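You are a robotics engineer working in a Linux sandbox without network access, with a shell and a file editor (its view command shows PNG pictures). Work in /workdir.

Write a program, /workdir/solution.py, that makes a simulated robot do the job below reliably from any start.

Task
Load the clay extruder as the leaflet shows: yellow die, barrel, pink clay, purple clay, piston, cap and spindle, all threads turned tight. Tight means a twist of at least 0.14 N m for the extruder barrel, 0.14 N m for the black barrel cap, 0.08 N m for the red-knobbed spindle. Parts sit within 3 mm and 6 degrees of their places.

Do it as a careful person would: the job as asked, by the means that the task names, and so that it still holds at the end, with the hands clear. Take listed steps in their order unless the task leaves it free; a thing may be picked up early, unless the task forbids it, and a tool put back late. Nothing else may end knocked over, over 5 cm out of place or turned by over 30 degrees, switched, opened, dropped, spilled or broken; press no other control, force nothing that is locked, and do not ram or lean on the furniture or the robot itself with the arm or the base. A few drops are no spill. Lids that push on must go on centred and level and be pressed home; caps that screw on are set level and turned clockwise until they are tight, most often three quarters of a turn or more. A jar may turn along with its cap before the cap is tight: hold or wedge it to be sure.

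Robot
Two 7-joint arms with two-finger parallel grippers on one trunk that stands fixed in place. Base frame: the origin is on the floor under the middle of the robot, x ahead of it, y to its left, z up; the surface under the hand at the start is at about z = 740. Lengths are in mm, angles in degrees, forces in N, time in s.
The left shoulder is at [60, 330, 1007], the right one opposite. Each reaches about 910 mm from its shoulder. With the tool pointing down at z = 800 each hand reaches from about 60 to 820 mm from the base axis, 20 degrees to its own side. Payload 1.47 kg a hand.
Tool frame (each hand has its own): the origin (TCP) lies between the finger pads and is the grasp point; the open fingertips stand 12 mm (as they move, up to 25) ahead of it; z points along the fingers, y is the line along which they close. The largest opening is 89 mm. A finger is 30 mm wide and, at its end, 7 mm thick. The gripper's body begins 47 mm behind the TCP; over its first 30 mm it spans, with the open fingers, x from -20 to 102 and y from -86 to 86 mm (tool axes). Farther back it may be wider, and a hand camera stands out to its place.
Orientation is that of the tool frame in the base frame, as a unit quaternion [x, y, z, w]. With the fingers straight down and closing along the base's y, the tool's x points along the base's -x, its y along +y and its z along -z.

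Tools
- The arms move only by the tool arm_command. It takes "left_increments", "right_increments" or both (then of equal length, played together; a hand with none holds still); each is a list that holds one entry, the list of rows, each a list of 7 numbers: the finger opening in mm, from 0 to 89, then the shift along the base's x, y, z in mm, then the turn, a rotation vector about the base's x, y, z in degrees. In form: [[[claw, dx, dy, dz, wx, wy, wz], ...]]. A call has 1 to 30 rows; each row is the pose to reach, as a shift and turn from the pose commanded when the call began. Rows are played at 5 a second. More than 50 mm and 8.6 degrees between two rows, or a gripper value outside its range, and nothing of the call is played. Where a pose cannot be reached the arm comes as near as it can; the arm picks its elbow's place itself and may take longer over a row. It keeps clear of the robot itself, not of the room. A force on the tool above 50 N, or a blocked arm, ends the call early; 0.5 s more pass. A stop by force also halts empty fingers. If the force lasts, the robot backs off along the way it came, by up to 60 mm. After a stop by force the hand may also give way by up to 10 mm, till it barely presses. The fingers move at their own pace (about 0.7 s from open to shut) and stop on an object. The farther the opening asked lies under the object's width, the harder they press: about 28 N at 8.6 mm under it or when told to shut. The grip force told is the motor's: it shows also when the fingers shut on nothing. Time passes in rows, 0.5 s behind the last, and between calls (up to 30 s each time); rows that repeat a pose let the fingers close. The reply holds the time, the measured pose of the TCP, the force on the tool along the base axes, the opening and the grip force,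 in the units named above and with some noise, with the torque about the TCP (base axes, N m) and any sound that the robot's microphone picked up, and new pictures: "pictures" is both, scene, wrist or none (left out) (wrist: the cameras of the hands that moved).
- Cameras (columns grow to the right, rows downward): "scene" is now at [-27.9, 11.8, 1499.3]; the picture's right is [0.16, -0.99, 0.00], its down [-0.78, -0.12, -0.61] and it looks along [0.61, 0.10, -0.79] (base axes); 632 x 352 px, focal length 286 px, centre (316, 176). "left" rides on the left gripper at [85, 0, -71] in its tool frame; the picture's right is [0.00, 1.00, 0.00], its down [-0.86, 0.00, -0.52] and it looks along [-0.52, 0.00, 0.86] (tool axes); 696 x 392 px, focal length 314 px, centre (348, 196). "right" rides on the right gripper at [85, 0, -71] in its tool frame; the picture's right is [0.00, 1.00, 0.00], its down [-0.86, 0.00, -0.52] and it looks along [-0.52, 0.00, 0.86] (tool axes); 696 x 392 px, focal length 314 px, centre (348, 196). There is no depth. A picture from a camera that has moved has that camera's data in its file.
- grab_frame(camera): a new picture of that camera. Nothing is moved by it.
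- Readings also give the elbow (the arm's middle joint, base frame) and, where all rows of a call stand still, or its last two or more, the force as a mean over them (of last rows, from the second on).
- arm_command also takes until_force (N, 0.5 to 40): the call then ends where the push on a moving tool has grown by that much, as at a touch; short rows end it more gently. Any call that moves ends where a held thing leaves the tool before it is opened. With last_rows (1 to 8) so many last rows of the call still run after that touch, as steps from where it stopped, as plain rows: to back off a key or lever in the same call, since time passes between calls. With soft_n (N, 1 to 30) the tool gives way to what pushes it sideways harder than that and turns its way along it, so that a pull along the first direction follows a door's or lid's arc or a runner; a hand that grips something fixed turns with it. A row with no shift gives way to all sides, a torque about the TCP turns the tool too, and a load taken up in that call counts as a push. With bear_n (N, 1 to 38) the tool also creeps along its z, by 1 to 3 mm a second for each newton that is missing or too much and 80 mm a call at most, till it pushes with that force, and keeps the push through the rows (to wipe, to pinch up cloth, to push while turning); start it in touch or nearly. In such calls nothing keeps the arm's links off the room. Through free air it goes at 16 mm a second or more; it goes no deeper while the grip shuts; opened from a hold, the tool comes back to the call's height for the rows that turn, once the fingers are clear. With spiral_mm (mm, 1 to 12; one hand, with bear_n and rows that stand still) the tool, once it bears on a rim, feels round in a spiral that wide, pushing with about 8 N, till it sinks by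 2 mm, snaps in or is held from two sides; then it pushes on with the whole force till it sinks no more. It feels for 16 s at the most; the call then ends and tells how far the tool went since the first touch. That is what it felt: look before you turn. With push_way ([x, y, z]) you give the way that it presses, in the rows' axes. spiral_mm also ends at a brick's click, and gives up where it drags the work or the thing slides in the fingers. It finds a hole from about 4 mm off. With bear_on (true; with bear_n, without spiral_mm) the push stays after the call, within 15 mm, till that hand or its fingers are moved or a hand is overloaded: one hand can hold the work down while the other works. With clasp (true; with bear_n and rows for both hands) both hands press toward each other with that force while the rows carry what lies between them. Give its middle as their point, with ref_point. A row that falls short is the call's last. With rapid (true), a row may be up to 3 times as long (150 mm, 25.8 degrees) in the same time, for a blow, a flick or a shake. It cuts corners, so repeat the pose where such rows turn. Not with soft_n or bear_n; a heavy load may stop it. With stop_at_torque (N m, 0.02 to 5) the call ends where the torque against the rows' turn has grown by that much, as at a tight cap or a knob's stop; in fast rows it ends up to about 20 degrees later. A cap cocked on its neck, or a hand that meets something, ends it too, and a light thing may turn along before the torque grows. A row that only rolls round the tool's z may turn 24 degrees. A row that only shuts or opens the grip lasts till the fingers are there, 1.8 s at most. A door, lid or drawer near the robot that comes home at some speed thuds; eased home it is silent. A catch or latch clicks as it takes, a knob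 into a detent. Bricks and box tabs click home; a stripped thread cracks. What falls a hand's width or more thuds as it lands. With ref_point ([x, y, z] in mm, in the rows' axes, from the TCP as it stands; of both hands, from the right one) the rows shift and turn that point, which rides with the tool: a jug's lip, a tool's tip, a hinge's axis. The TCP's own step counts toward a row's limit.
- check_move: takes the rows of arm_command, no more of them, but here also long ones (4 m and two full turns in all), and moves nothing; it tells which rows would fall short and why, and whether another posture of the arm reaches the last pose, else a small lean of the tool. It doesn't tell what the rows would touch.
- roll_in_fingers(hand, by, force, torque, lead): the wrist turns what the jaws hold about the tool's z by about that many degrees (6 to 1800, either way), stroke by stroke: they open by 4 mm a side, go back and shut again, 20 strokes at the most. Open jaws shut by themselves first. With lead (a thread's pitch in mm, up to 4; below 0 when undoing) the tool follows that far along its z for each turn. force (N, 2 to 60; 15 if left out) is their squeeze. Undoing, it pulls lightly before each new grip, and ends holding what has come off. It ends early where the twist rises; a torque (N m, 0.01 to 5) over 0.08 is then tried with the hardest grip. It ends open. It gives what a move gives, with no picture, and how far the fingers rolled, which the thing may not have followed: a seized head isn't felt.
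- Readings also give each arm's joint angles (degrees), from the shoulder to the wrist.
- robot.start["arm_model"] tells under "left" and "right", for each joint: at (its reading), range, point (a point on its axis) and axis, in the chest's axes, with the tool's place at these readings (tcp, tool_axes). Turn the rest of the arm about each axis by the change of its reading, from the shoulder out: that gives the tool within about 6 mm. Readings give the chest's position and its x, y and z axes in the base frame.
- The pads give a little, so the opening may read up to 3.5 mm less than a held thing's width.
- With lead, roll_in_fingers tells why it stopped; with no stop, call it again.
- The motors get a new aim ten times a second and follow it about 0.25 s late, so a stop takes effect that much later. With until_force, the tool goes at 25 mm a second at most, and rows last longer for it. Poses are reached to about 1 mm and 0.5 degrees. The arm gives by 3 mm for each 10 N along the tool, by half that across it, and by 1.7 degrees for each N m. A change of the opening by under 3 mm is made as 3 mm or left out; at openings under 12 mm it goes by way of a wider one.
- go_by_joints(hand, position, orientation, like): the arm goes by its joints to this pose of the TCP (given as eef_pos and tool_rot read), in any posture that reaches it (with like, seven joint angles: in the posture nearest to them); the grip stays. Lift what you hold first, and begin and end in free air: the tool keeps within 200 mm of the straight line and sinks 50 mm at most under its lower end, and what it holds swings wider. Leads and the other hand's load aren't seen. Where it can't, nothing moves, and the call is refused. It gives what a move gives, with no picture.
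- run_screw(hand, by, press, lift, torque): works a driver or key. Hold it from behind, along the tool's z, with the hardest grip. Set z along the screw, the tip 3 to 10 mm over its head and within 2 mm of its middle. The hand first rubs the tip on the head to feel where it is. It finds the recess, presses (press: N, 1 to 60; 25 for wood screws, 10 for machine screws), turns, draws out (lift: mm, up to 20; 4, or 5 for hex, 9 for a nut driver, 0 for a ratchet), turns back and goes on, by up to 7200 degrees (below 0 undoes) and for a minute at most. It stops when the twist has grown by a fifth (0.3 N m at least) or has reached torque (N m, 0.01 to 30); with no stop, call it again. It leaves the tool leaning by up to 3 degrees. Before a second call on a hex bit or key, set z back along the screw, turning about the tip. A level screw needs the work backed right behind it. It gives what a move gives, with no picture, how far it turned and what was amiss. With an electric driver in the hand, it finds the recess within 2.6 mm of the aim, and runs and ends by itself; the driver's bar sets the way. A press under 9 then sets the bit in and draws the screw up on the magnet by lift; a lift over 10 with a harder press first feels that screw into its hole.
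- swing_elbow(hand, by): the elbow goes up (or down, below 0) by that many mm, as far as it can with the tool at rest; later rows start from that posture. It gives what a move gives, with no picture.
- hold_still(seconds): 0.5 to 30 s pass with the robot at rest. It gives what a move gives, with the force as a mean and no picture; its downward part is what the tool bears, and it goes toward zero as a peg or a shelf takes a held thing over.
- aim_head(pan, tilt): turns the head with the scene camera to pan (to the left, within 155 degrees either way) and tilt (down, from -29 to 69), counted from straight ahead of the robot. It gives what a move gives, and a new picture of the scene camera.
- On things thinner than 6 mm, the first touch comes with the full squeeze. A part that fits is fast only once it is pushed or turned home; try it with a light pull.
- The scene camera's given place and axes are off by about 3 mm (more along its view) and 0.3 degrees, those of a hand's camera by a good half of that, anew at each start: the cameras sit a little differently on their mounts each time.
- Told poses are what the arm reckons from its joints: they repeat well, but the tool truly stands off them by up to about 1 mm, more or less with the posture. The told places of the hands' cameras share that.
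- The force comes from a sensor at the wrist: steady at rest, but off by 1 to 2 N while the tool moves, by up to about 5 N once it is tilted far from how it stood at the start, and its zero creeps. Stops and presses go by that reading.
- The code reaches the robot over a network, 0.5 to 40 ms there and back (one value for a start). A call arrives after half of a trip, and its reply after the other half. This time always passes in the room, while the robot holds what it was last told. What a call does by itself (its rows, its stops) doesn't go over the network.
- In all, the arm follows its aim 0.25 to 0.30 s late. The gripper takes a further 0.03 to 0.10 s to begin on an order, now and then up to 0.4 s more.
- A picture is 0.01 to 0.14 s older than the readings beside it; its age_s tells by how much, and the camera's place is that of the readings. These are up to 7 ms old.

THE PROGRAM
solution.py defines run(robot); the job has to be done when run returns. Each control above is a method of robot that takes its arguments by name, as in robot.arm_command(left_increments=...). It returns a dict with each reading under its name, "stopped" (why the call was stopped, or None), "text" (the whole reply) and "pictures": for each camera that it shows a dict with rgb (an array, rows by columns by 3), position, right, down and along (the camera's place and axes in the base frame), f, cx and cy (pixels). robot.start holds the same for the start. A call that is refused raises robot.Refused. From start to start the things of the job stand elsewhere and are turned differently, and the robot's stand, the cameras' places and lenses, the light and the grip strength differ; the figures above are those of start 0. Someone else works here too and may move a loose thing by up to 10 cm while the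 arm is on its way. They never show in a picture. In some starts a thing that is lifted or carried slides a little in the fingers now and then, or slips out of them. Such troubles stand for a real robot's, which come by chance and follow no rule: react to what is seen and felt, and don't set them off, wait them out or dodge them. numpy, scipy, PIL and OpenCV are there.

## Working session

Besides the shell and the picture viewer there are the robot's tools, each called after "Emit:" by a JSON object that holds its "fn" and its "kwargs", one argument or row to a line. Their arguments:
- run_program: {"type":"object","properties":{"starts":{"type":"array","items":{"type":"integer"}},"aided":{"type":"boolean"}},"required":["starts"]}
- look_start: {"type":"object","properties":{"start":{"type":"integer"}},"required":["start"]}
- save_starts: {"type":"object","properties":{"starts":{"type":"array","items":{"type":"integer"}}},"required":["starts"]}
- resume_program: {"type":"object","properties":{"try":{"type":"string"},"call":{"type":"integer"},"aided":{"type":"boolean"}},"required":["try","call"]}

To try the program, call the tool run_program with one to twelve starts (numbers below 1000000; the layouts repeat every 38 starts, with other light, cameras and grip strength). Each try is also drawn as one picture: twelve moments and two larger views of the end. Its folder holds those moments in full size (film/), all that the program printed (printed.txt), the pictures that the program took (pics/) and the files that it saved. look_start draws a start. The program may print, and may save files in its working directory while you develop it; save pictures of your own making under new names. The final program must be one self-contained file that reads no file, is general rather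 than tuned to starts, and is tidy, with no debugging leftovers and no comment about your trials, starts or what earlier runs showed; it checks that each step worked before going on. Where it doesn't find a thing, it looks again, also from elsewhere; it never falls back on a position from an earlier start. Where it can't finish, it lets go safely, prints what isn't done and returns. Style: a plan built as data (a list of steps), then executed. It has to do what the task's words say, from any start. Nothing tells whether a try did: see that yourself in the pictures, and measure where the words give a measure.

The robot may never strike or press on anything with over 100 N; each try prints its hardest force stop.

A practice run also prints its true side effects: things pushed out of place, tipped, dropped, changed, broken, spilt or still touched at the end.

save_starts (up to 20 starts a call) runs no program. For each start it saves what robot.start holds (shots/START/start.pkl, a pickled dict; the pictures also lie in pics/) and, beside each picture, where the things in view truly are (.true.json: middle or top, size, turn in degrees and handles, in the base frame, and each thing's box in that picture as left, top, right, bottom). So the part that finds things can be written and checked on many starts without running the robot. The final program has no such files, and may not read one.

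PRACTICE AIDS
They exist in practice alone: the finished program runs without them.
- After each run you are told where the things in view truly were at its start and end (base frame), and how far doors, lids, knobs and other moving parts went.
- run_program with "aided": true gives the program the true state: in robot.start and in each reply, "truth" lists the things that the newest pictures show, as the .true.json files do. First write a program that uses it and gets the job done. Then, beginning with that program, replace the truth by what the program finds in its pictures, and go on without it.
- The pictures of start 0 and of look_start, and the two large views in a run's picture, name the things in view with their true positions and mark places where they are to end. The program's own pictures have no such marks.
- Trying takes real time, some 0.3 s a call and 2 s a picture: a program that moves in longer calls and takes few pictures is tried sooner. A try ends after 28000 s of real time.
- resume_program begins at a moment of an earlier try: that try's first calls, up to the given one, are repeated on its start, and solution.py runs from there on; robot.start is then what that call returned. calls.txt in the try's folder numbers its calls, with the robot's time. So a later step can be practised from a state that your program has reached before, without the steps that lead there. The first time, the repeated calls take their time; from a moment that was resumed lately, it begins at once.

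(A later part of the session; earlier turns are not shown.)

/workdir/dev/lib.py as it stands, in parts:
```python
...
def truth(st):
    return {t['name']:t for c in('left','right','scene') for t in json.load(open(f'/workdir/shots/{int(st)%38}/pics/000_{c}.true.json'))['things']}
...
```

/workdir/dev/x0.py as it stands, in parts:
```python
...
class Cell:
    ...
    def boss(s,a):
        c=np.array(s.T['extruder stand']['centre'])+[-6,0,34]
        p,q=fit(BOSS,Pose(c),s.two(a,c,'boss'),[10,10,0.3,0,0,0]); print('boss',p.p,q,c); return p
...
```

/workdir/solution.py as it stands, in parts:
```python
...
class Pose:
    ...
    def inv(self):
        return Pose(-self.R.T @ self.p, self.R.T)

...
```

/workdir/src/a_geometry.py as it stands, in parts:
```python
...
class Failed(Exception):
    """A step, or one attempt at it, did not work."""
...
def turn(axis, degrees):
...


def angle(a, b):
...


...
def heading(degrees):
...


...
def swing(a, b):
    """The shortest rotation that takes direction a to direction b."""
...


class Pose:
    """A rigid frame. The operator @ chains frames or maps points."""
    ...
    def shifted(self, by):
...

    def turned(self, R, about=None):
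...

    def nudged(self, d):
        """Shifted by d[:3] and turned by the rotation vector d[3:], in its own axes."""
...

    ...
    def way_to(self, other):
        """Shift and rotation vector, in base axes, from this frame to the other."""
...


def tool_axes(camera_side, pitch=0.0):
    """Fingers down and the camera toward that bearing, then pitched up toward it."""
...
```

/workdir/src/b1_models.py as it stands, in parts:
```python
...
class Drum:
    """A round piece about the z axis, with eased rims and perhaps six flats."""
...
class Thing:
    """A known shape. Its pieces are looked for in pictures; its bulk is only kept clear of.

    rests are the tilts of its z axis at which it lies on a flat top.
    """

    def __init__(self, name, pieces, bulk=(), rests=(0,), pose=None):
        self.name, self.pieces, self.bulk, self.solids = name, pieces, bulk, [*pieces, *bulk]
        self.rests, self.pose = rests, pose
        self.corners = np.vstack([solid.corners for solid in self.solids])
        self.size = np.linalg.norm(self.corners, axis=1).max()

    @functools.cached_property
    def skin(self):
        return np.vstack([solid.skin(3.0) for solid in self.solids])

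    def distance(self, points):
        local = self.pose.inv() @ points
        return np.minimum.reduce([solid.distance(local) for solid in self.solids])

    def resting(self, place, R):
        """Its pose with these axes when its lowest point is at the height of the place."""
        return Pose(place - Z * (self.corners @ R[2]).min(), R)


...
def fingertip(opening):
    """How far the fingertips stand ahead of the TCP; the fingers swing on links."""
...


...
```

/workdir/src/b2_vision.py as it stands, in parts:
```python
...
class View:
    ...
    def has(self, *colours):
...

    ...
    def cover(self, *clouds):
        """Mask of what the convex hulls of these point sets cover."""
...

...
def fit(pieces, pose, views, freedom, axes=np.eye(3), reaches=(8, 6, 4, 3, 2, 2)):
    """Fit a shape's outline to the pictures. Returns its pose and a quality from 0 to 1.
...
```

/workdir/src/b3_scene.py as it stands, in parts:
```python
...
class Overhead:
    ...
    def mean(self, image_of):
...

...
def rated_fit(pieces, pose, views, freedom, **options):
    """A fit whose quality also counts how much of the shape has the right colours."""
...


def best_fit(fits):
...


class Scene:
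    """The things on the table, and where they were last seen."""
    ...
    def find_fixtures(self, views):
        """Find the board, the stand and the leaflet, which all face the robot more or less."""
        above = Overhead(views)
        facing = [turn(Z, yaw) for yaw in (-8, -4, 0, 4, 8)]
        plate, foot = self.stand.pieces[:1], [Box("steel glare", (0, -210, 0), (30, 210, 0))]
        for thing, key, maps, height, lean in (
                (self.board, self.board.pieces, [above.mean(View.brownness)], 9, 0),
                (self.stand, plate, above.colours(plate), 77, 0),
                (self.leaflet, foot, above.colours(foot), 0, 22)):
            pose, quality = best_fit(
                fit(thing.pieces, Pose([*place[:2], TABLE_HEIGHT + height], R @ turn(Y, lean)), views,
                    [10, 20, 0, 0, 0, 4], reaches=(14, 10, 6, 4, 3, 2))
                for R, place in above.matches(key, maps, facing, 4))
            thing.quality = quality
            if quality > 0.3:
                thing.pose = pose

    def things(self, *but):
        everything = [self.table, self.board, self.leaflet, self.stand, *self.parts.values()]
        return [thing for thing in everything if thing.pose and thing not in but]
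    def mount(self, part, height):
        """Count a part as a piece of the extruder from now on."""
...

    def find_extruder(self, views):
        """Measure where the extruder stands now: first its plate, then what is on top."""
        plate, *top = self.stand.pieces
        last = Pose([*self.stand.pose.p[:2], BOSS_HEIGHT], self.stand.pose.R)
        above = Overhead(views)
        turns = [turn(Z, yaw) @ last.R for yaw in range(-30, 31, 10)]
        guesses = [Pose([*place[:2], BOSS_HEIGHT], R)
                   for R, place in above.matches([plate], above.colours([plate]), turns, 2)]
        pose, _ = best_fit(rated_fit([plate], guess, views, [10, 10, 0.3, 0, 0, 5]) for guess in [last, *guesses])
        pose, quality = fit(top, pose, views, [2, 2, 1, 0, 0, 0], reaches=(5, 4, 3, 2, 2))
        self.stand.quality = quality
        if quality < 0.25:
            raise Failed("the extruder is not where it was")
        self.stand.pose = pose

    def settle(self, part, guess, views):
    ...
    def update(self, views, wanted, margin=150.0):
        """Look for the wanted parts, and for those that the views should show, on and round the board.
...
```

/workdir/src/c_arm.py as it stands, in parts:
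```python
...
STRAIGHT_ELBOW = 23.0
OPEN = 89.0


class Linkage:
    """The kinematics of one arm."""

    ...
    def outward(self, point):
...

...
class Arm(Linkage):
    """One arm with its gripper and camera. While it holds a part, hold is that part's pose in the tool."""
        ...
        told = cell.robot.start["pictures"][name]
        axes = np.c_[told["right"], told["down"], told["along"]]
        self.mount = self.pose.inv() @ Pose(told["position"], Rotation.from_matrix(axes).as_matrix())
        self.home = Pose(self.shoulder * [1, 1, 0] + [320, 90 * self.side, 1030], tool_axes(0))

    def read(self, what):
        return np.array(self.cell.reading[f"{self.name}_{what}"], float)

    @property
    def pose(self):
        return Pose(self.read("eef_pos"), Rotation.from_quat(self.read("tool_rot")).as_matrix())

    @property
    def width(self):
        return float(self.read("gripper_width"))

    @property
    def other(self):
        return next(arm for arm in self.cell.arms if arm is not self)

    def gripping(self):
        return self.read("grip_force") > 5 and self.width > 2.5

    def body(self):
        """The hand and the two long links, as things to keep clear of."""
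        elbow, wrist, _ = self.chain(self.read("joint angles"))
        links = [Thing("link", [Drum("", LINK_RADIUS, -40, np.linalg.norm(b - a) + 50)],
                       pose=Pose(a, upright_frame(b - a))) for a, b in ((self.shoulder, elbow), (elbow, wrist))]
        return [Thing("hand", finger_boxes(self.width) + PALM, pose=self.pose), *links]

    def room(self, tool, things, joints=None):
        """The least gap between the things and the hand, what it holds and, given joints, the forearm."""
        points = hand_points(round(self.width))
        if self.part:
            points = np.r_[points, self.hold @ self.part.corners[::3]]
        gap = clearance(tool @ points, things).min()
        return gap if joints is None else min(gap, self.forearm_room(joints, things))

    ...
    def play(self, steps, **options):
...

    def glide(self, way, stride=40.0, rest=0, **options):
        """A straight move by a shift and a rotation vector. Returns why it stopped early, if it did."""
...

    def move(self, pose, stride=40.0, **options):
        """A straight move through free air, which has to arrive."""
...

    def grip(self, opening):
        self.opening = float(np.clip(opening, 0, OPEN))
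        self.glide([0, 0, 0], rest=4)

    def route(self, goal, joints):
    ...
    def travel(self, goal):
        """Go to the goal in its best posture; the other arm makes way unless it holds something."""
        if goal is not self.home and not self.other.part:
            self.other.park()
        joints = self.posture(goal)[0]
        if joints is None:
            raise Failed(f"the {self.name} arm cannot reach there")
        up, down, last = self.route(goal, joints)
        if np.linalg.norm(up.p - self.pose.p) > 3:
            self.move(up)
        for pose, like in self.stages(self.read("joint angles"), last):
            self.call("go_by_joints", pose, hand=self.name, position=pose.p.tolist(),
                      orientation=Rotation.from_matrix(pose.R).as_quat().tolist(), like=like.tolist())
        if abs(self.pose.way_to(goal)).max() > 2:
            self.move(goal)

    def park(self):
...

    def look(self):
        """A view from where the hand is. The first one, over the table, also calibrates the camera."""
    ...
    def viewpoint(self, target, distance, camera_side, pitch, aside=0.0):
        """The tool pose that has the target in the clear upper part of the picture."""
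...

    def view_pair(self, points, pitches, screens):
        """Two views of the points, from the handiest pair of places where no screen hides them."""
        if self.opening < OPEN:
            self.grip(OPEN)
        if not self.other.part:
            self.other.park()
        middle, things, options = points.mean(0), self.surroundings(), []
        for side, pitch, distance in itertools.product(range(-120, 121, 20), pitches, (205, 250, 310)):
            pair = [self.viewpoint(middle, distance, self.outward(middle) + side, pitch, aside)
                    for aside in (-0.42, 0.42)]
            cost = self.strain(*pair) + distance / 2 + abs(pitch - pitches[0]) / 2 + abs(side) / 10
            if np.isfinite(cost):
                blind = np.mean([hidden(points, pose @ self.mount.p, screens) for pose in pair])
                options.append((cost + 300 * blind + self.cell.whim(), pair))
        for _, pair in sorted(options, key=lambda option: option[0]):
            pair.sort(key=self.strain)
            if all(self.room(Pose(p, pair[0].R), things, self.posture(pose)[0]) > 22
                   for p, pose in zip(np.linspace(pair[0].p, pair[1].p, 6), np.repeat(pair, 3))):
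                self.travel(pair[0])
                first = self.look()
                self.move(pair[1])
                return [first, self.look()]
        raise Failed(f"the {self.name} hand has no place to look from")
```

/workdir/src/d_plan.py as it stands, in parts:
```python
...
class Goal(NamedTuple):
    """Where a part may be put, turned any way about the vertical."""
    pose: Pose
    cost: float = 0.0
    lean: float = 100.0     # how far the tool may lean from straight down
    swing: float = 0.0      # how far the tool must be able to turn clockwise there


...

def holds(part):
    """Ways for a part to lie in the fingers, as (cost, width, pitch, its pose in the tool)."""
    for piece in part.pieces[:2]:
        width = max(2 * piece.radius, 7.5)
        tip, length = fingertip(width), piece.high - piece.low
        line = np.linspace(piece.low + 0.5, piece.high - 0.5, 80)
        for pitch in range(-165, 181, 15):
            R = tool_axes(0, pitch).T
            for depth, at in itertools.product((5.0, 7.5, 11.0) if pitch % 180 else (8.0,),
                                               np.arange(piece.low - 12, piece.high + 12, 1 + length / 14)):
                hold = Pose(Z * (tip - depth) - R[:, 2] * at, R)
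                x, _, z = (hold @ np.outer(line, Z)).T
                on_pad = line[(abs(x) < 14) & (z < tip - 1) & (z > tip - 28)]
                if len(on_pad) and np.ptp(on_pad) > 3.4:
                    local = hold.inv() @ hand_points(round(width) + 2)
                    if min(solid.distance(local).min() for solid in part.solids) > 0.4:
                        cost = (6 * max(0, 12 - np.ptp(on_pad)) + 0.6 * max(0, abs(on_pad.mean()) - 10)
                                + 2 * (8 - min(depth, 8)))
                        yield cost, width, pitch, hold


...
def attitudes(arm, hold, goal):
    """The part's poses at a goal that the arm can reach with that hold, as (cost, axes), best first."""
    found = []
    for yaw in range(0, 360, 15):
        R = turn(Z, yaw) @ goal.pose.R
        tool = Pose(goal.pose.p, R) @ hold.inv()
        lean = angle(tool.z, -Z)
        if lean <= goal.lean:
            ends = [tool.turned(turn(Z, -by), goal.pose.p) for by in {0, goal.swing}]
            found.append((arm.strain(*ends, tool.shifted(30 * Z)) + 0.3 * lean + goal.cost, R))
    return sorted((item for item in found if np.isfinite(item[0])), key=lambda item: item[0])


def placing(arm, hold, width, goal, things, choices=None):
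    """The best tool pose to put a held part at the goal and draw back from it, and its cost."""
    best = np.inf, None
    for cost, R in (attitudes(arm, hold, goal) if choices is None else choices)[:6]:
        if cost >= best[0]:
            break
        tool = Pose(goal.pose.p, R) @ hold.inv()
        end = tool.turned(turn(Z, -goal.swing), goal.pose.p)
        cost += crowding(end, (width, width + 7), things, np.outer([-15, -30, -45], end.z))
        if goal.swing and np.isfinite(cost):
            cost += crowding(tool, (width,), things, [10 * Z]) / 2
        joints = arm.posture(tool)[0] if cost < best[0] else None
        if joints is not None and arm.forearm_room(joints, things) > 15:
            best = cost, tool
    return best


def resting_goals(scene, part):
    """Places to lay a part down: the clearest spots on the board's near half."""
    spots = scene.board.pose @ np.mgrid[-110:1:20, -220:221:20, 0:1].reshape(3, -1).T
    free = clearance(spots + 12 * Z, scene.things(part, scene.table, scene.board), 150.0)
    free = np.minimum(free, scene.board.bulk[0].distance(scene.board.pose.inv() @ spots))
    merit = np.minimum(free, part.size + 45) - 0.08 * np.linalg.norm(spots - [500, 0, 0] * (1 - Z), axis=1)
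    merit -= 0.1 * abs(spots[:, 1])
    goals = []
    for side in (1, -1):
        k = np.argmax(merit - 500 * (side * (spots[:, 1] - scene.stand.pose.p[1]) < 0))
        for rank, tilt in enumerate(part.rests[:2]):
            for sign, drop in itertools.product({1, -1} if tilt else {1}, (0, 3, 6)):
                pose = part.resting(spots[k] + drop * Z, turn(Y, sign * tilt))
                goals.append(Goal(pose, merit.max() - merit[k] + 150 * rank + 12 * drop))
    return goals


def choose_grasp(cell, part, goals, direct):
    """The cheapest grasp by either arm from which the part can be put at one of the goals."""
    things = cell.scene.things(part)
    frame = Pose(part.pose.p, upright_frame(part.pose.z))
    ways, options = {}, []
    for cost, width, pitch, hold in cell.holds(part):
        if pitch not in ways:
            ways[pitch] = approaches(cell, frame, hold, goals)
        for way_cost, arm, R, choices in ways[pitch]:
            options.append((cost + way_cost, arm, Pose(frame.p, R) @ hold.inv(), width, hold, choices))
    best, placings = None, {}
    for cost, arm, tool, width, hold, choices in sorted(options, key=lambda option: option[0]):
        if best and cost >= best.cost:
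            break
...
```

```bash
cd /workdir && cat > src/e_job.py <<'E'

# ------------------------------------------------------------------- the plan

class Step(NamedTuple):
    """One part to load. Heights are those of its middle over the stand's boss."""
    part: str
    entry: float            # where it is let go
    seat: float             # where it ends
    finish: str = ""        # the method of Cell that takes it from the one to the other
    lean: float = 100.0     # how far the tool may lean while it brings the part
    squeeze: float = OPEN   # how far under the part's width the fingers are told to close
    push: float = 4.0       # the most force that it is entered with
    swing: float = 0.0      # the turn that starts its thread before it is let go
    lead: float = 0.0       # the pitch of its thread
    twist: float = 0.0      # what counts as tight
    either_way: bool = False


PLAN = [
    Step("yellow die", entry=2, seat=2),
    Step("barrel", entry=36, seat=30, finish="screw", lead=2, twist=0.14),
    Step("pink clay", entry=77, seat=19, squeeze=3.5, either_way=True),
    Step("purple clay", entry=77, seat=41, squeeze=3.5, either_way=True),
    Step("piston", entry=72, seat=60, finish="press", lean=15, push=34, either_way=True),
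    Step("cap", entry=77, seat=71, finish="screw", lean=15, lead=2, twist=0.14),
    Step("spindle", entry=113, seat=103, finish="screw", swing=40, lead=3, twist=0.08),
]

# Where each hand looks in a survey, as x and y to its own side; later rounds look from elsewhere.
SURVEYS = [[(660, 150), (500, 210)],
           [(690, 330), (640, 20), (450, 30), (470, 360)],
           [(560, 420), (720, 200), (560, 100), (420, 220)]]
ATTEMPTS = 8
TWIST_MARGIN = 1.4
FORCES = (4, 8, 12, 17, 22, 28, 34)
STILL = [np.zeros(6)] * 6


# ------------------------------------------------------------------- the work

class Cell:
    """The robot at its work place."""

    def __init__(self, robot):
        self.robot, self.reading = robot, robot.start
        self.scene = Scene()
        self.arms = [Arm(self, "left"), Arm(self, "right")]
        self.random = np.random.default_rng(0)
        self.setbacks = 0

    def call(self, control, **arguments):
        try:
            self.reading = getattr(self.robot, control)(**arguments)
        except self.robot.Refused as refusal:
            raise Failed(f"{control} was refused: {refusal}") from None
        return self.reading

    def whim(self):
        """A random cost that grows with each setback, so that a retry goes about it differently."""
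        return self.random.uniform(0, 20 * self.setbacks)

    def nearest_arm(self, point):
        return min(self.arms, key=lambda arm: np.linalg.norm(point - arm.shoulder))

    # Looking

    def survey(self, part):
        """Look over the work top, from more and more places, until the part is found."""
        scene = self.scene
        for margin, places in zip((150, 250, 400), SURVEYS):
            views = []
            for arm in self.arms:
                arm.grip(OPEN)
                for x, y in places:
                    arm.travel(arm.viewpoint(np.array([x, y * arm.side, TABLE_HEIGHT]), 400, 0, 31))
                    views.append(arm.look())
            if scene.find_fixtures(views):
                scene.update(views, scene.parts.values(), margin)
                if part.pose:
                    return
        raise Failed(f"the {part.name} is nowhere to be seen")

    def locate(self, part):
        """Measure a loose part from close by."""
        for _ in range(3):
            if not part.pose:
                self.survey(part)
            expected, points = part.pose.p, part.pose @ part.corners[::11]
            views = self.nearest_arm(expected).view_pair(points, (24, 12, 42), self.scene.things(part))
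            self.scene.update(views, [part])
            if part.pose and np.linalg.norm(part.pose.p - expected) < 40:
                return
        raise Failed(f"the {part.name} does not show from close by")

    def watch(self, arm):
        """The other hand measures a held part, and the extruder under it, from the side."""
        scene, part, hand = self.scene, arm.part, arm.body()[0]
        part.pose = arm.pose @ arm.hold
        skin = part.pose @ part.skin
        rim = scene.stand.pose @ (scene.top * Z + [20 * heading(way) for way in range(0, 360, 30)])
        points = np.r_[skin[np.linspace(0, len(skin) - 1, 24, dtype=int)], rim]
        views = arm.other.view_pair(points, (85, 70, 55), [hand])
        scene.find_extruder(views, [hand, part])
        for view in views:
            view.screens = [hand, scene.stand]
        pose, quality = best_fit(
            fit(part.pieces, part.pose.nudged([0, 0, 0, *(arm.hold.R.T @ Y * tip)]), views,
                [3, 1, 3, 0.3, 0.5 + abs(tip) / 3, 0.3], axes=arm.pose.R) for tip in (0, -8, 8))
        if quality < 0.3:
            raise Failed(f"the {part.name} does not show in the fingers")
        arm.hold = arm.pose.inv() @ pose

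    def inspect(self, step):
        """Look at the extruder. Returns how high the part is over its seat, or None if it is not in."""
        scene, part = self.scene, self.scene.parts[step.part]
        part.pose = scene.on_axis(step.entry)
        arm = self.nearest_arm(part.pose.p)
        views = arm.view_pair(part.pose @ part.corners[::11], (55, 42, 68), [])
        scene.find_extruder(views, [part])
        for view in views:
            view.screens = [scene.stand]
        guesses = [scene.on_axis(height) for height in {step.entry, step.seat}]
        guesses += [scene.on_axis(step.entry + 4).turned(turn(heading(way), 20)) for way in range(0, 360, 90)]
        fits = [rated_fit(part.pieces, guess, views, [4, 4, 4, 5, 5, 20]) for guess in guesses]
        pose, quality = best_fit((pose, quality - 0.005 * angle(pose.z, Z)) for pose, quality in fits)
        local = scene.stand.pose.inv() @ pose
        if quality > FOUND and (local @ part.corners)[:, 2].max() > scene.top + 3:
            part.pose = pose
            straight = np.hypot(*local.p[:2]) < 2.5 and angle(local.z, Z) < 6
            return local.p[2] - step.seat if straight and local.p[2] < step.entry + 2.5 else None
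        part.pose = None
        if step.seat < scene.top and scene.bore_shows(part, views):
            return 0.0
        return None

    # Fetching

    def goals(self, step):
        upright = self.scene.on_axis(step.entry)
        poses = [upright, upright.turned(turn(X, 180))][:1 + step.either_way]
        return [Goal(pose, lean=step.lean, swing=step.swing) for pose in poses]

    def fetch(self, step):
        """Get the part into a hand in such a way that it can be put in, if need be by laying it anew."""
        part = self.scene.parts[step.part]
        for _ in range(4):
            self.locate(part)
            grasp = choose_grasp(self, part, self.goals(step), True)
            if not grasp or grasp.cost > AWKWARD:
                other = choose_grasp(self, part, resting_goals(self.scene, part), False)
                if other and (not grasp or other.cost + AWKWARD / 2 < grasp.cost):
                    grasp = other
            if not grasp:
                raise Failed(f"there is no way to grasp the {part.name}")
            self.pick(part, grasp, step.squeeze)
            if grasp.direct:
                return grasp.arm
            self.lay_down(grasp.arm)
        raise Failed(f"the {part.name} does not come to lie handily")

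    def pick(self, part, grasp, squeeze):
        arm, tool = grasp.arm, grasp.tool
        arm.grip(grasp.opening)
        arm.travel(tool.shifted(-STAND_OFF * tool.z))
        pose, quality = rated_fit(part.pieces, part.pose, [arm.look()], [1, 1, 0, 0, 0, 0])
        shift = pose.p - part.pose.p
        if (quality < 0.3 or np.linalg.norm(shift) > 4) and self.setbacks % 3 < 2:
            raise Failed(f"the {part.name} is no longer where it was")
        if quality > FOUND:
            tool, part.pose = tool.shifted(shift), pose
        if arm.approach(tool) > 3:
            raise Failed(f"the fingers met something on the way to the {part.name}")
        arm.grip(grasp.width - squeeze)
        if not arm.gripping() or not -6 < arm.width - grasp.width < 3:
            raise Failed(f"the fingers did not close on the {part.name}")
        arm.part, arm.hold = part, arm.pose.inv() @ part.pose
        arm.lift(35)

    def lay_down(self, arm):
        """Put what the hand holds on a clear spot of the board."""
        things = self.scene.things(arm.part)
        cost, tool = min((placing(arm, arm.hold, arm.width, goal, things)
                          for goal in resting_goals(self.scene, arm.part)), key=lambda pair: pair[0])
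        if tool is None:
            raise Failed(f"there is no place to lay the {arm.part.name} down")
        arm.travel(tool.shifted(25 * Z))
        arm.approach(tool.shifted(-Z))
        arm.release()

    # Putting in

    def insert(self, arm, step):
        """Bring the held part over the extruder, measure how it stands to it, and enter it."""
        scene, part = self.scene, arm.part
        rise = scene.top + 7 - part.corners[:, 2].min() - step.entry
        over = False
        for _ in range(6):
            if not over:
                cost, tool = min((placing(arm, arm.hold, arm.width, goal, scene.things(part))
                                  for goal in self.goals(step)), key=lambda pair: pair[0])
                if tool is None:
                    raise Failed(f"the {part.name} cannot be put in as it is held")
                arm.travel(tool.shifted((rise + 3) * Z))
            self.watch(arm)
            held = arm.pose @ arm.hold
            upright = swing(held.z * np.sign(held.z[2]), Z)
            tool = arm.pose.turned(upright, held.p).shifted(scene.on_axis(step.entry).p - held.p)
            way = arm.pose.way_to(tool.shifted(rise * Z))
            over = np.linalg.norm(way[:3]) < 20 and np.linalg.norm(way[3:]) < 15
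            if not over:
                continue
            arm.move(tool.shifted(rise * Z), rest=1)
            if np.linalg.norm(way[:2]) < 6 and np.linalg.norm(way[3:]) < 5 and self.enter(arm, tool, step):
                arm.other.park()
                return arm.release()
            arm.lift(tool.p[2] + rise - arm.pose.p[2])
        raise Failed(f"the {part.name} does not go in")

    def enter(self, arm, tool, step):
        """Lower the part until the tool is at that pose. Tells whether it went in."""
        arm.approach(tool.shifted(-Z), stride=2, force=2.5)
        for force in (force for force in FORCES if force <= step.push):
            short = arm.pose.p[2] - tool.p[2]
            if short < 1 or short > 7 and force > FORCES[0]:
                break
            arm.play(STILL, bear_n=force, soft_n=1, push_way=[0, 0, -1])
        if arm.pose.p[2] - tool.p[2] > 2.5:
            return False
        if not step.swing:
            return True
        arm.other.park()
        rows = np.outer(np.linspace(0.1, 1, 10), [0, 0, 0, 0, 0, -step.swing])
        arm.play(rows, bear_n=3, push_way=[0, 0, -1], ref_point=(arm.pose.R @ arm.hold.p).tolist())
        if arm.held_fast():
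            return True
        arm.glide(10 * Z)
        arm.move(tool.shifted(10 * Z))
        return False

    # Finishing

    def screw(self, step):
        """Turn the entered part from above until it is tight."""
        scene, part = self.scene, self.scene.parts[step.part]
        piece = part.pieces[0]
        width, twist = 2 * piece.radius, TWIST_MARGIN * step.twist
        tips = part.pose.p[2] + max(piece.low + 2.5, piece.high - 24)
        place = np.r_[part.pose.p[:2], tips + fingertip(width)]
        arm = self.nearest_arm(place)
        tool = Pose(place, tool_axes(arm.outward(place) + 90))
        arm.grip(width + 16)
        arm.travel(tool.shifted(STAND_OFF * Z))
        if arm.approach(tool) > 3:
            raise Failed(f"the fingers met something on the way to the {part.name}")
        arm.grip(0)
        if abs(arm.width - width + 2) > 4:
            raise Failed(f"the fingers did not close on the {part.name}")
        arm.play(np.outer(np.arange(1, 13), [0, 0, 0, 0, 0, -15]), bear_n=4, stop_at_torque=step.twist)
        for _ in range(3):
            reply = arm.call("roll_in_fingers", hand=arm.name, by=900, force=20, torque=twist, lead=step.lead)
            if reply["stopped"]:
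                break
        tight = arm.twist_up_to(twist)
        arm.release()
        above_seat = self.inspect(step)
        if not tight or above_seat is None or above_seat > 2.2:
            raise Failed(f"the {part.name} is not screwed home")

    def press(self, step):
        """Push the entered part down into the bore with a corner of the shut fingers."""
        scene, part = self.scene, self.scene.parts[step.part]
        mouth, home = scene.on_axis(scene.top).p, scene.on_axis(step.seat + part.pieces[0].high).p
        arm, corner = self.nearest_arm(mouth), np.array([-15, 0, fingertip(0)])
        axes = tool_axes(arm.outward(mouth), 42)
        tool = Pose(mouth - axes @ corner, axes)
        arm.grip(0)
        arm.travel(tool.shifted(25 * Z))
        arm.approach(tool.shifted(home - mouth), stride=2, force=2.5)
        for force in FORCES[1:]:
            arm.play(STILL, bear_n=force, push_way=[0, 0, -1])
            short = (arm.pose @ corner - home)[2]
            if short < 0.5:
                break
        arm.glide(30 * Z, stride=10)
        if short > 2:
            raise Failed(f"the {part.name} does not go home")

    # Running the plan

    def recover(self):
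        """Leave both hands empty and clear of everything."""
        for arm in sorted(self.arms, key=lambda arm: bool(arm.part)):
            if arm.part:
                try:
                    arm.lift(20)
                    self.lay_down(arm)
                except Failed:
                    arm.set_down()
            elif arm.room(arm.pose, self.scene.things()) < 12:
                arm.release()

    def load(self, step):
        """Carry out one step; after a setback, look how things stand and go on from there."""
        part, brought = self.scene.parts[step.part], False
        for self.setbacks in range(ATTEMPTS):
            try:
                self.recover()
                if not (brought and self.inspect(step) is not None):
                    brought = False
                    arm = self.fetch(step)
                    brought = True
                    self.insert(arm, step)
                    if self.inspect(step) is None:
                        raise Failed(f"the {part.name} does not sit right")
                if step.finish:
                    getattr(self, step.finish)(step)
                return self.scene.mount(part, step.seat)
            except Failed as trouble:
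                print(f"Setback: {trouble}.")
        raise Failed(f"the {part.name} could not be loaded")

    def withdraw(self):
        self.recover()
        for arm in self.arms:
            arm.park()


def run(robot):
    cell, left = Cell(robot), list(PLAN)
    try:
        while left:
            cell.load(left[0])
            print(f"Loaded: {left.pop(0).part}.")
    except Failed as trouble:
        print(f"Giving up: {trouble}. Not done: {', '.join(step.part for step in left)}.")
    try:
        cell.withdraw()
    except Failed as trouble:
        print(f"The arms are not parked: {trouble}.")
E
python3 - <<'E'
import re
p='/workdir/src/c_arm.py'; s=open(p).read()
s=s.replace('''    def grip(self, opening):
        self.opening = float(np.clip(opening, 0, OPEN))
        self.glide([0, 0, 0], rest=4)
''','''    def approach(self, pose, stride=4.0, force=4.0):
        """A slow straight move that ends at a touch. Returns how far short of the pose it ended."""
        self.glide(self.aim.way_to(pose), stride, until_force=force)
        return np.linalg.norm(self.pose.p - pose.p)

    def grip(self, opening):
        if self.opening != opening or abs(self.width - opening) > 3:
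            self.opening = float(np.clip(opening, 0, OPEN))
            self.glide([0, 0, 0], rest=4)

    def lift(self, by):
        """Raise the held part; one that is stuck is let go."""
        goal, part = self.aim.shifted(by * Z), self.part
        if self.approach(goal, force=8) > 4 and self.approach(goal, stride=2, force=6) > 4:
            self.release()
            raise Failed(f"the {part.name} is stuck")

    def release(self):
        """Open the fingers a little and draw them back."""
        if self.part:
            self.part.pose, self.part = self.pose @ self.hold, None
        self.grip(self.width + (RELEASE if self.read("grip_force") > 5 else 0))
        self.approach(self.aim.shifted(-STAND_OFF * self.aim.z), stride=5, force=8)

    def set_down(self):
        """Lower the held part onto whatever is under it, and let go."""
        while self.part and self.approach(self.aim.shifted(-60 * Z), stride=5) < 3:
            pass
        self.release()

    def held_fast(self):
        """Tells whether the held part resists a light pull."""
        start = self.aim
        for _ in range(5):
            self.glide(Z, rest=2)
            if self.read("wrist_force")[2] < self.idle - 2.5:
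                self.glide(-Z, rest=1)
                return True
        return False

    def twist_up_to(self, torque):
        """Grip what is between the fingers and turn it on, little by little, until it resists so much."""
        self.opening = self.width
        self.play(STILL)
        idle = self.read("torque")[2]
        self.grip(0)
        for _ in range(30):
            self.glide([0, 0, 0, 0, 0, -2], rest=3)
            if self.read("torque")[2] - idle >= torque:
                return True
        return False
''')
s=s.replace('''        if abs(self.pose.way_to(goal)).max() > 2:
            self.move(goal)
''','''        if abs(self.pose.way_to(goal)).max() > 2:
            self.move(goal, stride=8, until_force=8)
''')
s=s.replace("OPEN = 89.0\n","OPEN = 89.0\nRELEASE = 10.0\nSTAND_OFF = 45.0\nSTILL = [np.zeros(6)] * 6\n")
s=s.replace("        if self.opening < OPEN:\n            self.grip(OPEN)\n","        self.grip(OPEN)\n")
open(p,'w').write(s)
E
```

```text
(no output)
```

```bash
cd /workdir && python3 - <<'E'
def sub(p,*pairs):
    s=open(p).read()
    for a,b in pairs:
        assert s.count(a)==1,(p,a,s.count(a))
        s=s.replace(a,b)
    open(p,'w').write(s)
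sub('src/c_arm.py',
('''    def held_fast(self):
        """Tells whether the held part resists a light pull."""
        start = self.aim
''','''    def held_fast(self, idle):
        """Tells whether the held part resists a light pull; idle is the force read while it hung free."""
'''),
("< self.idle - 2.5","< idle - 2.5"),
('''    def twist_up_to(self, torque):
        """Grip what is between the fingers and turn it on, little by little, until it resists so much."""
        self.opening = self.width
        self.play(STILL)
''','''    def tighten(self, torque, lead):
        """Screw the gripped part down. Tells whether it then resists a slow turn with that torque."""
        self.play(np.outer(np.arange(1, 21), [0, 0, 0, 0, 0, -8]), bear_n=4, stop_at_torque=torque / 2)
        for _ in range(3):
            reply = self.call("roll_in_fingers", hand=self.name, by=900, force=20, torque=torque, lead=lead)
            self.opening = self.width
            if reply["stopped"]:
                break
        self.play(STILL)
'''),
('''        if self.opening != opening or abs(self.width - opening) > 3:
            self.opening = float(np.clip(opening, 0, OPEN))
''','''        self.opening = float(np.clip(opening, 0, OPEN))
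        if abs(self.width - self.opening) > 1:
'''))
sub('src/e_job.py',
('''STILL = [np.zeros(6)] * 6
''',''),
('''        arm.play(np.outer(np.arange(1, 13), [0, 0, 0, 0, 0, -15]), bear_n=4, stop_at_torque=step.twist)
        for _ in range(3):
            reply = arm.call("roll_in_fingers", hand=arm.name, by=900, force=20, torque=twist, lead=step.lead)
            if reply["stopped"]:
                break
        tight = arm.twist_up_to(twist)
''','''        tight = arm.tighten(TWIST_MARGIN * step.twist, step.lead)
'''),
("width, twist = 2 * piece.radius, TWIST_MARGIN * step.twist","width = 2 * piece.radius"),
('''        arm.approach(tool.shifted(-Z), stride=2, force=2.5)
        for force in (''','''        idle = arm.read("wrist_force")[2]
        arm.approach(tool.shifted(-Z), stride=2, force=2.5)
        for force in ('''),
("arm.held_fast()","arm.held_fast(idle)"),
('''    def fetch(self, step):''','''    def fetch(self, step, just_seen):'''),
('''        for _ in range(4):
            self.locate(part)
''','''        for again in range(4):
            if again or not just_seen:
                self.locate(part)
'''),
('''                    brought = False
                    arm = self.fetch(step)
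''','''                    askew, brought = brought and part.pose, False
                    arm = self.fetch(step, askew)
'''))
sub('src/d_plan.py',
("STAND_OFF = 45.0\nSTART_TURN = 40.0\n","AWKWARD = 240.0\n"),
('''def holds(part):
    """Ways for a part to lie in the fingers, as (cost, width, pitch, its pose in the tool)."""
''','''@functools.cache
def holds(part):
    """Ways for a part to lie in the fingers, as (cost, width, pitch, its pose in the tool)."""
    found = []
'''),
("                        yield cost, width, pitch, hold\n","                        found.append((cost, width, pitch, hold))\n    return found\n"),
("cell.holds(part)","holds(part)"),
("(width, width + 7)","(width, width + RELEASE)"),
('''    merit = np.minimum(free, part.size + 45) - 0.08 * np.linalg.norm(spots - [500, 0, 0] * (1 - Z), axis=1)
    merit -= 0.1 * abs(spots[:, 1])
''','''    merit = 2 * np.minimum(free, part.size + 60) - 0.1 * np.linalg.norm(spots - scene.stand.pose.p, axis=1)
'''))
sub('src/b3_scene.py',
('''        """Find the board, the stand and the leaflet, which all face the robot more or less."""''',
 '''        """Find the board, the stand and the leaflet, which all face the robot. Tells if all are known."""'''),
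('''                thing.pose = pose

    def things''','''                thing.pose = pose
        return all(thing.pose for thing in (self.board, self.stand, self.leaflet))

    def things'''),
('''    def find_extruder(self, views):
        """Measure where the extruder stands now: first its plate, then what is on top."""
        plate, *top = self.stand.pieces
''','''    @property
    def top(self):
        return max(piece.high for piece in self.stand.pieces)

    def on_axis(self, height):
        return self.stand.pose.shifted(height * Z)

    def bore_shows(self, part, views):
        """Whether the barrel's mouth shows that part's colour rather than that of any under it."""
        mouth = self.on_axis(self.top) @ Drum("", 8, 0, 0, ease=0).corners
        shares = [np.mean(np.concatenate([view.has(*piece.colours)[view.cover(mouth)] for view in views]))
                  for piece in (part.pieces[0], self.stand.pieces[-1])]
        self.shares = shares
        return shares[0] > max(0.1, shares[1])

    def find_extruder(self, views, screens):
        """Measure where the extruder stands now: first its plate, then what is on top."""
        for view in views:
            view.screens = screens
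        plate, *top = self.stand.pieces
'''),
('''        pose, _ = best_fit(rated_fit([plate], guess, views, [10, 10, 0.3, 0, 0, 5]) for guess in [last, *guesses])
        pose, quality = fit(top, pose, views, [2, 2, 1, 0, 0, 0], reaches=(5, 4, 3, 2, 2))
        self.stand.quality = quality
        if quality < 0.25:
            raise Failed("the extruder is not where it was")
        self.stand.pose = pose
''','''        pose, quality = best_fit(rated_fit([plate], guess, views, [10, 10, 0.3, 0, 0, 5])
                                 for guess in [last, *guesses])
        self.stand.quality = quality
        if quality < 0.2:
            raise Failed("the extruder is not where it was")
        self.stand.pose = fit(top, pose, views, [0.5, 0.5, 0.3, 0, 0, 0], reaches=(4, 3, 2, 2))[0]
'''))
E
cat > dev/p1.py <<'E'
# offline planning test with true poses
exec(open('/workdir/dev/lib.py').read())
import sys
NAME={'yellow die':'yellow hair die','barrel':'extruder barrel','pink clay':'pink clay slug','purple clay':'purple clay slug','piston':'brass piston','cap':'black barrel cap','spindle':'red-knobbed spindle','green die':'green rope die','red die':'red ribbon die'}
class Rob:
    def __init__(s,st): s.start=pickle.load(open(f'/workdir/shots/{st}/start.pkl','rb'))
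def true_pose(t,part):
    # yaw is of the thing's x axis; tilt direction guessed
    R=turn(Z,t['yaw']+90)@turn(Y,t['tilt']) if part.size>30 else turn(Z,0 if t['centre'][0]>600 else 180)@turn(Y,t['tilt'])
    return Pose(t['centre'],R)
def make(st):
    c=Cell(Rob(st)); T=truth(st); S=c.scene
    b=np.array(T['brown work board']['centre'])
    S.board.pose=Pose([b[0],b[1],749]); S.stand.pose=Pose([b[0]-20,b[1],817]); S.leaflet.pose=Pose([b[0]+193,b[1],740],turn(Y,22))
    for n,p in S.parts.items():
        if NAME[n] in T: p.pose=true_pose(T[NAME[n]],p)
    return c
def show(g,part):
    if not g: return 'NONE'
    h=g.tool.inv()@part.pose
    return '%s c%.0f lean%.0f pit%.0f w%.0f o%.0f h%s'%(g.arm.name[0],g.cost,angle(g.tool.z,-Z),angle(h.z,-Z),g.width,g.opening-g.width,h.p[[0,2]].round())
if __name__=='__main__':
  for st in map(int,sys.argv[1:]):
    c=make(st); print('==',st)
    for step in PLAN:
        part=c.scene.parts[step.part]; t0=time.time()
        if part.pose:
            g=choose_grasp(c,part,c.goals(step),True); line=show(g,part)
            if not g or g.cost>AWKWARD: line+=' | relay '+show(choose_grasp(c,part,resting_goals(c.scene,part),False),part)
            print('  ',step.part,line,'%.1fs'%(time.time()-t0),flush=True)
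        c.scene.mount(part,step.seat)
E
OMP_NUM_THREADS=1 timeout 500 python3 dev/p1.py 37 4
```

```text
== 37
   yellow die l c112 lean0 pit0 w24 o16 h[ 0. 24.] 3.0s
   barrel r c87 lean21 pit75 w29 o16 h[ 2. 18.] 1.7s
   pink clay l c47 lean0 pit0 w19 o16 h[ 0. 25.] 2.8s
   purple clay l c37 lean0 pit0 w19 o16 h[ 0. 25.] 2.3s
   piston r c102 lean0 pit0 w19 o16 h[ 0. 27.] 1.9s
   cap l c28 lean0 pit0 w38 o16 h[ 0. 20.] 1.9s
   spindle r c88 lean2 pit75 w8 o16 h[ 9. 17.] 3.8s
== 4
   yellow die l c113 lean0 pit0 w24 o16 h[ 0. 24.] 3.1s
   barrel l c78 lean21 pit75 w29 o16 h[ 2. 18.] 1.6s
   pink clay l c38 lean0 pit0 w19 o16 h[ 0. 25.] 2.4s
   purple clay r c57 lean0 pit0 w19 o16 h[ 0. 25.] 3.1s
   piston NONE | relay l c183 lean0 pit90 w19 o16 h[-1. 20.] 34.3s
   cap l c30 lean0 pit0 w38 o16 h[ 0. 20.] 2.1s
   spindle r c83 lean8 pit75 w34 o16 h[-27.  24.] 2.9s
```

```bash
cd /workdir && cat > dev/sub.py <<'E'
def sub(p,*pairs):
    p='/workdir/src/'+p if '/' not in p else p
    s=open(p).read()
    for a,b in pairs:
        assert s.count(a)==1,(p,a,s.count(a))
        s=s.replace(a,b)
    open(p,'w').write(s)
E
python3 - <<'E'
exec(open('/workdir/dev/sub.py').read())
sub('d_plan.py',
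("    lean: float = 100.0     # how far the tool may lean from straight down\n",""),
("lean <= goal.lean","lean <= 100"),
("150 * rank","400 * rank"))
sub('e_job.py',
("    lean: float = 100.0     # how far the tool may lean while it brings the part\n",""),
(" lean=15, push"," push"),(" lean=15, lead"," lead"),("lean=step.lean, ",""))
E
cat > dev/dbg.py <<'E'

# ---- development wrapper
import pickle, time, os, sys
np.set_printoptions(precision=1, suppress=True, linewidth=200)
NAME={'yellow die':'yellow hair die','barrel':'extruder barrel','pink clay':'pink clay slug','purple clay':'purple clay slug','piston':'brass piston','cap':'black barrel cap','spindle':'red-knobbed spindle','green die':'green rope die','red die':'red ribbon die'}
G=dict(n=0,calls=0,T={},tag='survey',cell=None)
def log(*a):
    with open('log.txt','a') as f: print('[%d %.0fs cpu%.0f]'%(G['calls'],G['cell'].reading['time'],time.process_time()),*a,file=f)
def tr(name):
    t=G['T'].get(NAME.get(name,name)); return t and (t['centre'],t['tilt'])
def ps(p): return None if p is None else '%s t%.1f'%(p.p,angle(p.z,Z))
def wrap(cls,name,after=None,tag=False):
    f=getattr(cls,name) if cls else globals()[name]
    def g(*a,**k):
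        old=G['tag']
        if tag: G['tag']=name
        try: r=f(*a,**k)
        except Failed as e:
            if tag: log('FAILED in',name,e)
            raise
        finally: G['tag']=old
        if after: after(r,*a,**k)
        return r
    if cls: setattr(cls,name,g)
    else: globals()[name]=g
def on_call(r,c,control,**k):
    G['calls']+=1
    for t in r.get('truth') or []: G['T'][t['name']]=t
    if r.get('pictures'):
        h=next(iter(r['pictures'])); a=[a for a in c.arms if a.name==h][0]; G['pic']=r['pictures'][h]
    if control=='roll_in_fingers': log('   roll',[l for l in r['text'].split('\n') if l.startswith(('fingers','stopped','strokes'))])
    if 'bear_n' in k or G['tag'] in('tighten','held_fast','enter','press'):
        h=k.get('hand') or ('left' if 'left_increments' in k else 'right')
        log('     ',G['tag'],k.get('bear_n',''),np.array(r[h+'_eef_pos']),'F',np.array(r[h+'_wrist_force']),'M',r[h+'_torque'],'w',r[h+'_gripper_width'],(r['stopped'] or '')[:25])
    elif r['stopped']: log('      stop',G['tag'],control,r['stopped'][:90])
    for l in r['text'].split('\n'):
        if any(w in l for w in('sound','thud','click','crack','short')): log('      TEXT',l[:200])
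def on_look(v,a):
    S=a.cell.scene
    pickle.dump(dict(pic=G['pic'],truth=list(G['T'].values()),pose=(a.pose.p,a.pose.R),width=a.width,hand=a.name,mount=(a.mount.p,a.mount.R),cast=a.cast,
        stand=S.stand.pose and (S.stand.pose.p,S.stand.pose.R),parts={n:p.pose and (p.pose.p,p.pose.R) for n,p in S.parts.items()},
        fixtures=[t.pose and (t.pose.p,t.pose.R) for t in (S.board,S.leaflet)],
        other=(a.other.pose.p,a.other.pose.R,a.other.width,a.other.part and (a.other.hold.p,a.other.hold.R)),call=G['calls']),open('snap_%03d_%s.pkl'%(G['n'],G['tag']),'wb')); G['n']+=1
wrap(Cell,'call',on_call); wrap(Arm,'look',on_look)
wrap(Cell,'survey',lambda r,c,p: log('survey',{n:(p.pose and '%.2f'%p.quality) for n,p in c.scene.parts.items()},'stand',ps(c.scene.stand.pose),'leaf',ps(c.scene.leaflet.pose)),True)
wrap(Cell,'locate',lambda r,c,p: log('locate',p.name,ps(p.pose),'q%.2f'%p.quality,'true',tr(p.name),'lost',[n for n,p in c.scene.parts.items() if not p.pose]),True)
def on_grasp(g,c,part,goals,direct):
    if not g: return log('grasp NONE',direct)
    h=g.tool.inv()@part.pose; log('grasp',direct,'%s c%.0f lean%.0f pit%.0f w%.0f o%.0f h%s'%(g.arm.name,g.cost,angle(g.tool.z,-Z),angle(h.z,-Z),g.width,g.opening-g.width,h.p))
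wrap(None,'choose_grasp',on_grasp)
wrap(Cell,'pick',lambda r,c,p,g,s: log('picked',p.name,'w',g.arm.width,g.arm.read('grip_force'),'hold',g.arm.hold.p,g.arm.hold.z*57.3),True)
wrap(Cell,'watch',lambda r,c,a: log('watch',ps(a.pose@a.hold),'true',tr(a.part.name),'hold',a.hold.p,a.hold.z*57.3,'stand',c.scene.stand.pose.p,'q%.2f'%c.scene.stand.quality,tr('extruder stand')),True)
wrap(Cell,'inspect',lambda r,c,s: log('inspect',r,ps(c.scene.parts[s.part].pose),'true',tr(s.part),'stand',c.scene.stand.pose.p,'q%.2f'%c.scene.stand.quality,'shares',c.scene.__dict__.pop('shares','')),True)
wrap(Cell,'enter',lambda r,c,a,t,s: log('enter',r,a.pose.p-t.p),True)
for n in('lay_down','screw','press','recover','insert'): wrap(Cell,n,None,True)
wrap(Arm,'tighten',lambda r,*a: log('tighten',r),True); wrap(Arm,'held_fast',lambda r,*a: log('held_fast',r),True)
wrap(Arm,'travel',None); _tr=Arm.travel
def _travel(a,g):
    old=G['tag']; G['tag']='travel'
    try: return _tr(a,g)
    finally: G['tag']=old
Arm.travel=_travel
_bf=best_fit
def best_fit(fits):
    fits=list(fits); r=_bf(fits)
    if sys._getframe(1).f_code.co_name in('watch','inspect'): log('   fits',' '.join('%.2f'%q for _,q in fits))
    return r
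_rf=rated_fit
def rated_fit(pieces,pose,*a,**k):
    r=_rf(pieces,pose,*a,**k)
    if sys._getframe(1).f_code.co_name=='pick': log('   stand-off q%.2f'%r[1],r[0].p-pose.p)
    return r
def P(p): return p and (p.p,p.R)
_load=Cell.load
def _l(c,step):
    G['cell']=c; S=c.scene; k=[s.part for s in PLAN0].index(step.part)
    pickle.dump(dict(k=k,G={x:G[x] for x in('n','calls','T')},arms=[(P(a.mount),a.cast,a.opening) for a in c.arms],
        poses={t.name:P(t.pose) for t in (S.board,S.leaflet,S.stand,*S.parts.values())}),open('state_%d.pkl'%k,'wb'))
    log('==== STEP',k,step.part); _load(c,step)
    if step.part==globals().get('LAST'): raise Failed('dev stop')
Cell.load=_l; PLAN0=list(PLAN)
_init=Cell.__init__
def _i(c,robot):
    _init(c,robot); G['cell']=c
    if robot.start['time']>1:
        d=pickle.load(open(RESUME,'rb')); G.update(d['G']); S=c.scene
        for a,(m,cast,o) in zip(c.arms,d['arms']): a.mount=Pose(*m); a.cast=cast; a.opening=o
        for t in (S.board,S.leaflet,S.stand,*S.parts.values()): t.pose=d['poses'].get(t.name) and Pose(*d['poses'][t.name]); t.quality=0
        for s in PLAN0[:d['k']]: S.mount(S.parts[s.part],s.seat)
        PLAN[:]=PLAN0[d['k']:]
Cell.__init__=_i
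E
./mk dev/dbg.py
```

```text
1555 solution.py
```

Emit:
{"fn": "run_program", "kwargs": {
  "starts": [75],
  "aided": true
}}

```text
start 75: the program crashed; ended at 84 s after 41 calls; force stops 0; side effects: die hair is still touched; picture: runs/028_start75/film.png
truly, at the start (base frame, mm): yellow hair die middle [575.0, 216.0, 754.0], turned 58.0 degrees; pink clay slug middle [527.0, 6.0, 760.0], turned 91.0 degrees; purple clay slug middle [498.0, 168.0, 760.0], turned -104.0 degrees; brass piston middle [462.0, -154.0, 757.0], turned -100.0 degrees; extruder barrel middle [715.0, -66.0, 768.0], turned 112.0 degrees; black barrel cap middle [467.0, 286.0, 758.0], turned 116.0 degrees; red-knobbed spindle middle [627.0, -168.0, 760.0], turned -37.0 degrees; extruder stand middle [581.0, 100.0, 783.0], turned -90.0 degrees; brown work board middle [595.0, 100.0, 759.0], turned -90.0 degrees; green rope die middle [640.0, 255.0, 754.0], turned -90.0 degrees; red ribbon die middle [695.0, 285.0, 754.0], turned -90.0 degrees
truly, at the end (base frame, mm): yellow hair die middle [575.0, 217.0, 790.0], turned 58.0 degrees; purple clay slug middle [498.0, 168.0, 760.0], turned -104.0 degrees; brass piston middle [462.0, -154.0, 757.0], turned -100.0 degrees; extruder barrel middle [715.0, -66.0, 768.0], turned 112.0 degrees; black barrel cap middle [467.0, 286.0, 758.0], turned 116.0 degrees; red-knobbed spindle middle [627.0, -168.0, 760.0], turned -37.0 degrees; green rope die middle [640.0, 255.0, 754.0], turned -90.0 degrees; extruder stand middle [581.0, 100.0, 783.0], turned -90.0 degrees; brown work board middle [595.0, 100.0, 759.0], turned -90.0 degrees; extruder leaflet middle [886.0, 74.0, 873.0], turned -89.0 degrees
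Traceback (most recent call last):
  File "solution.py", line 1457, in run
    cell.load(left[0])
    ~~~~~~~~~^^^^^^^^^
  File "solution.py", line 1543, in _l
    log('==== STEP',k,step.part); _load(c,step)
                                  ~~~~~^^^^^^^^
  File "solution.py", line 1437, in load
    self.insert(arm, step)
    ~~~~~~~~~~~^^^^^^^^^^^
  File "solution.py", line 1481, in g
    try: r=f(*a,**k)
           ~^^^^^^^^
  File "solution.py", line 1324, in insert
    rise = scene.top + 7 - part.corners[:, 2].min() - step.entry
           ^^^^^^^^^
  File "solution.py", line 567, in top
    return max(piece.high for piece in self.stand.pieces)
ValueError: The truth value of an array with more than one element is ambiguous. Use a.any() or a.all()
```

```bash
cd /workdir && python3 - <<'E'
exec(open('/workdir/dev/sub.py').read())
sub('b3_scene.py',("max(piece.high for piece in self.stand.pieces)","self.stand.corners[:, 2].max()"))
E
cat runs/028_start75/log.txt; ./mk dev/dbg.py
```

```text
[0 0s cpu0] ==== STEP 0 yellow die
[25 38s cpu9] survey {'yellow die': '0.81', 'barrel': '0.78', 'pink clay': '0.87', 'purple clay': '0.83', 'piston': '0.86', 'cap': '0.90', 'spindle': '0.77', 'green die': '0.81', 'red die': '0.93'} stand [575.2 100.7 817. ] t0.0 leaf [792.6  73.3 740. ] t22.0
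[34 66s cpu11] locate yellow die [574.9 216.3 755. ] t0.0 q1.06 true ([575.0, 216.0, 754.0], 0) lost []
[34 66s cpu14] grasp True left c109 lean0 pit0 w24 o16 h[ 0.   0.  24.4]
[38 76s cpu14]    stand-off q0.95 [ 0.1  0.3 -0. ]
[41 84s cpu14] picked yellow die w 22.7 23.9 hold [-0.1  0.3 25. ] [ -0.1  -0.1 -57.3]
1555 solution.py
```

Emit:
{"fn": "run_program", "kwargs": {
  "starts": [75],
  "aided": true
}}

```text
start 75: the program ran to its end; ended at 1885 s after 810 calls; force stops 0; side effects: none; picture: runs/029_start75/film.png
truly, at the start (base frame, mm): yellow hair die middle [575.0, 216.0, 754.0], turned 58.0 degrees; pink clay slug middle [527.0, 6.0, 760.0], turned 91.0 degrees; purple clay slug middle [498.0, 168.0, 760.0], turned -104.0 degrees; brass piston middle [462.0, -154.0, 757.0], turned -100.0 degrees; extruder barrel middle [715.0, -66.0, 768.0], turned 112.0 degrees; black barrel cap middle [467.0, 286.0, 758.0], turned 116.0 degrees; red-knobbed spindle middle [627.0, -168.0, 760.0], turned -37.0 degrees; extruder stand middle [581.0, 100.0, 783.0], turned -90.0 degrees; brown work board middle [595.0, 100.0, 759.0], turned -90.0 degrees; green rope die middle [640.0, 255.0, 754.0], turned -90.0 degrees; red ribbon die middle [695.0, 285.0, 754.0], turned -90.0 degrees
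truly, at the end (base frame, mm): extruder barrel middle [575.0, 100.0, 847.0], turned -168.0 degrees; black barrel cap middle [575.0, 100.0, 888.0], turned 161.0 degrees; red-knobbed spindle middle [575.0, 100.0, 920.0], turned 30.0 degrees; green rope die middle [640.0, 255.0, 754.0], turned -90.0 degrees; clay doughnut middle [540.0, 680.0, 749.0], turned 90.0 degrees; red ribbon die middle [695.0, 285.0, 754.0], turned -90.0 degrees
Setback: the yellow die cannot be put in as it is held.
Loaded: yellow die.
Loaded: barrel.
Loaded: pink clay.
Setback: the right arm has no clear way there.
Setback: the right arm has no clear way there.
Setback: the purple clay does not sit right.
Loaded: purple clay.
Setback: the left arm did not arrive (out of reach).
Setback: the piston slipped out of the fingers.
Setback: the piston slipped out of the fingers.
Setback: the piston slipped out of the fingers.
Loaded: piston.
Setback: the right arm has no clear way there.
Loaded: cap.
Setback: go_by_joints was refused: it found no way there; nothing moved.
Loaded: spindle.
```

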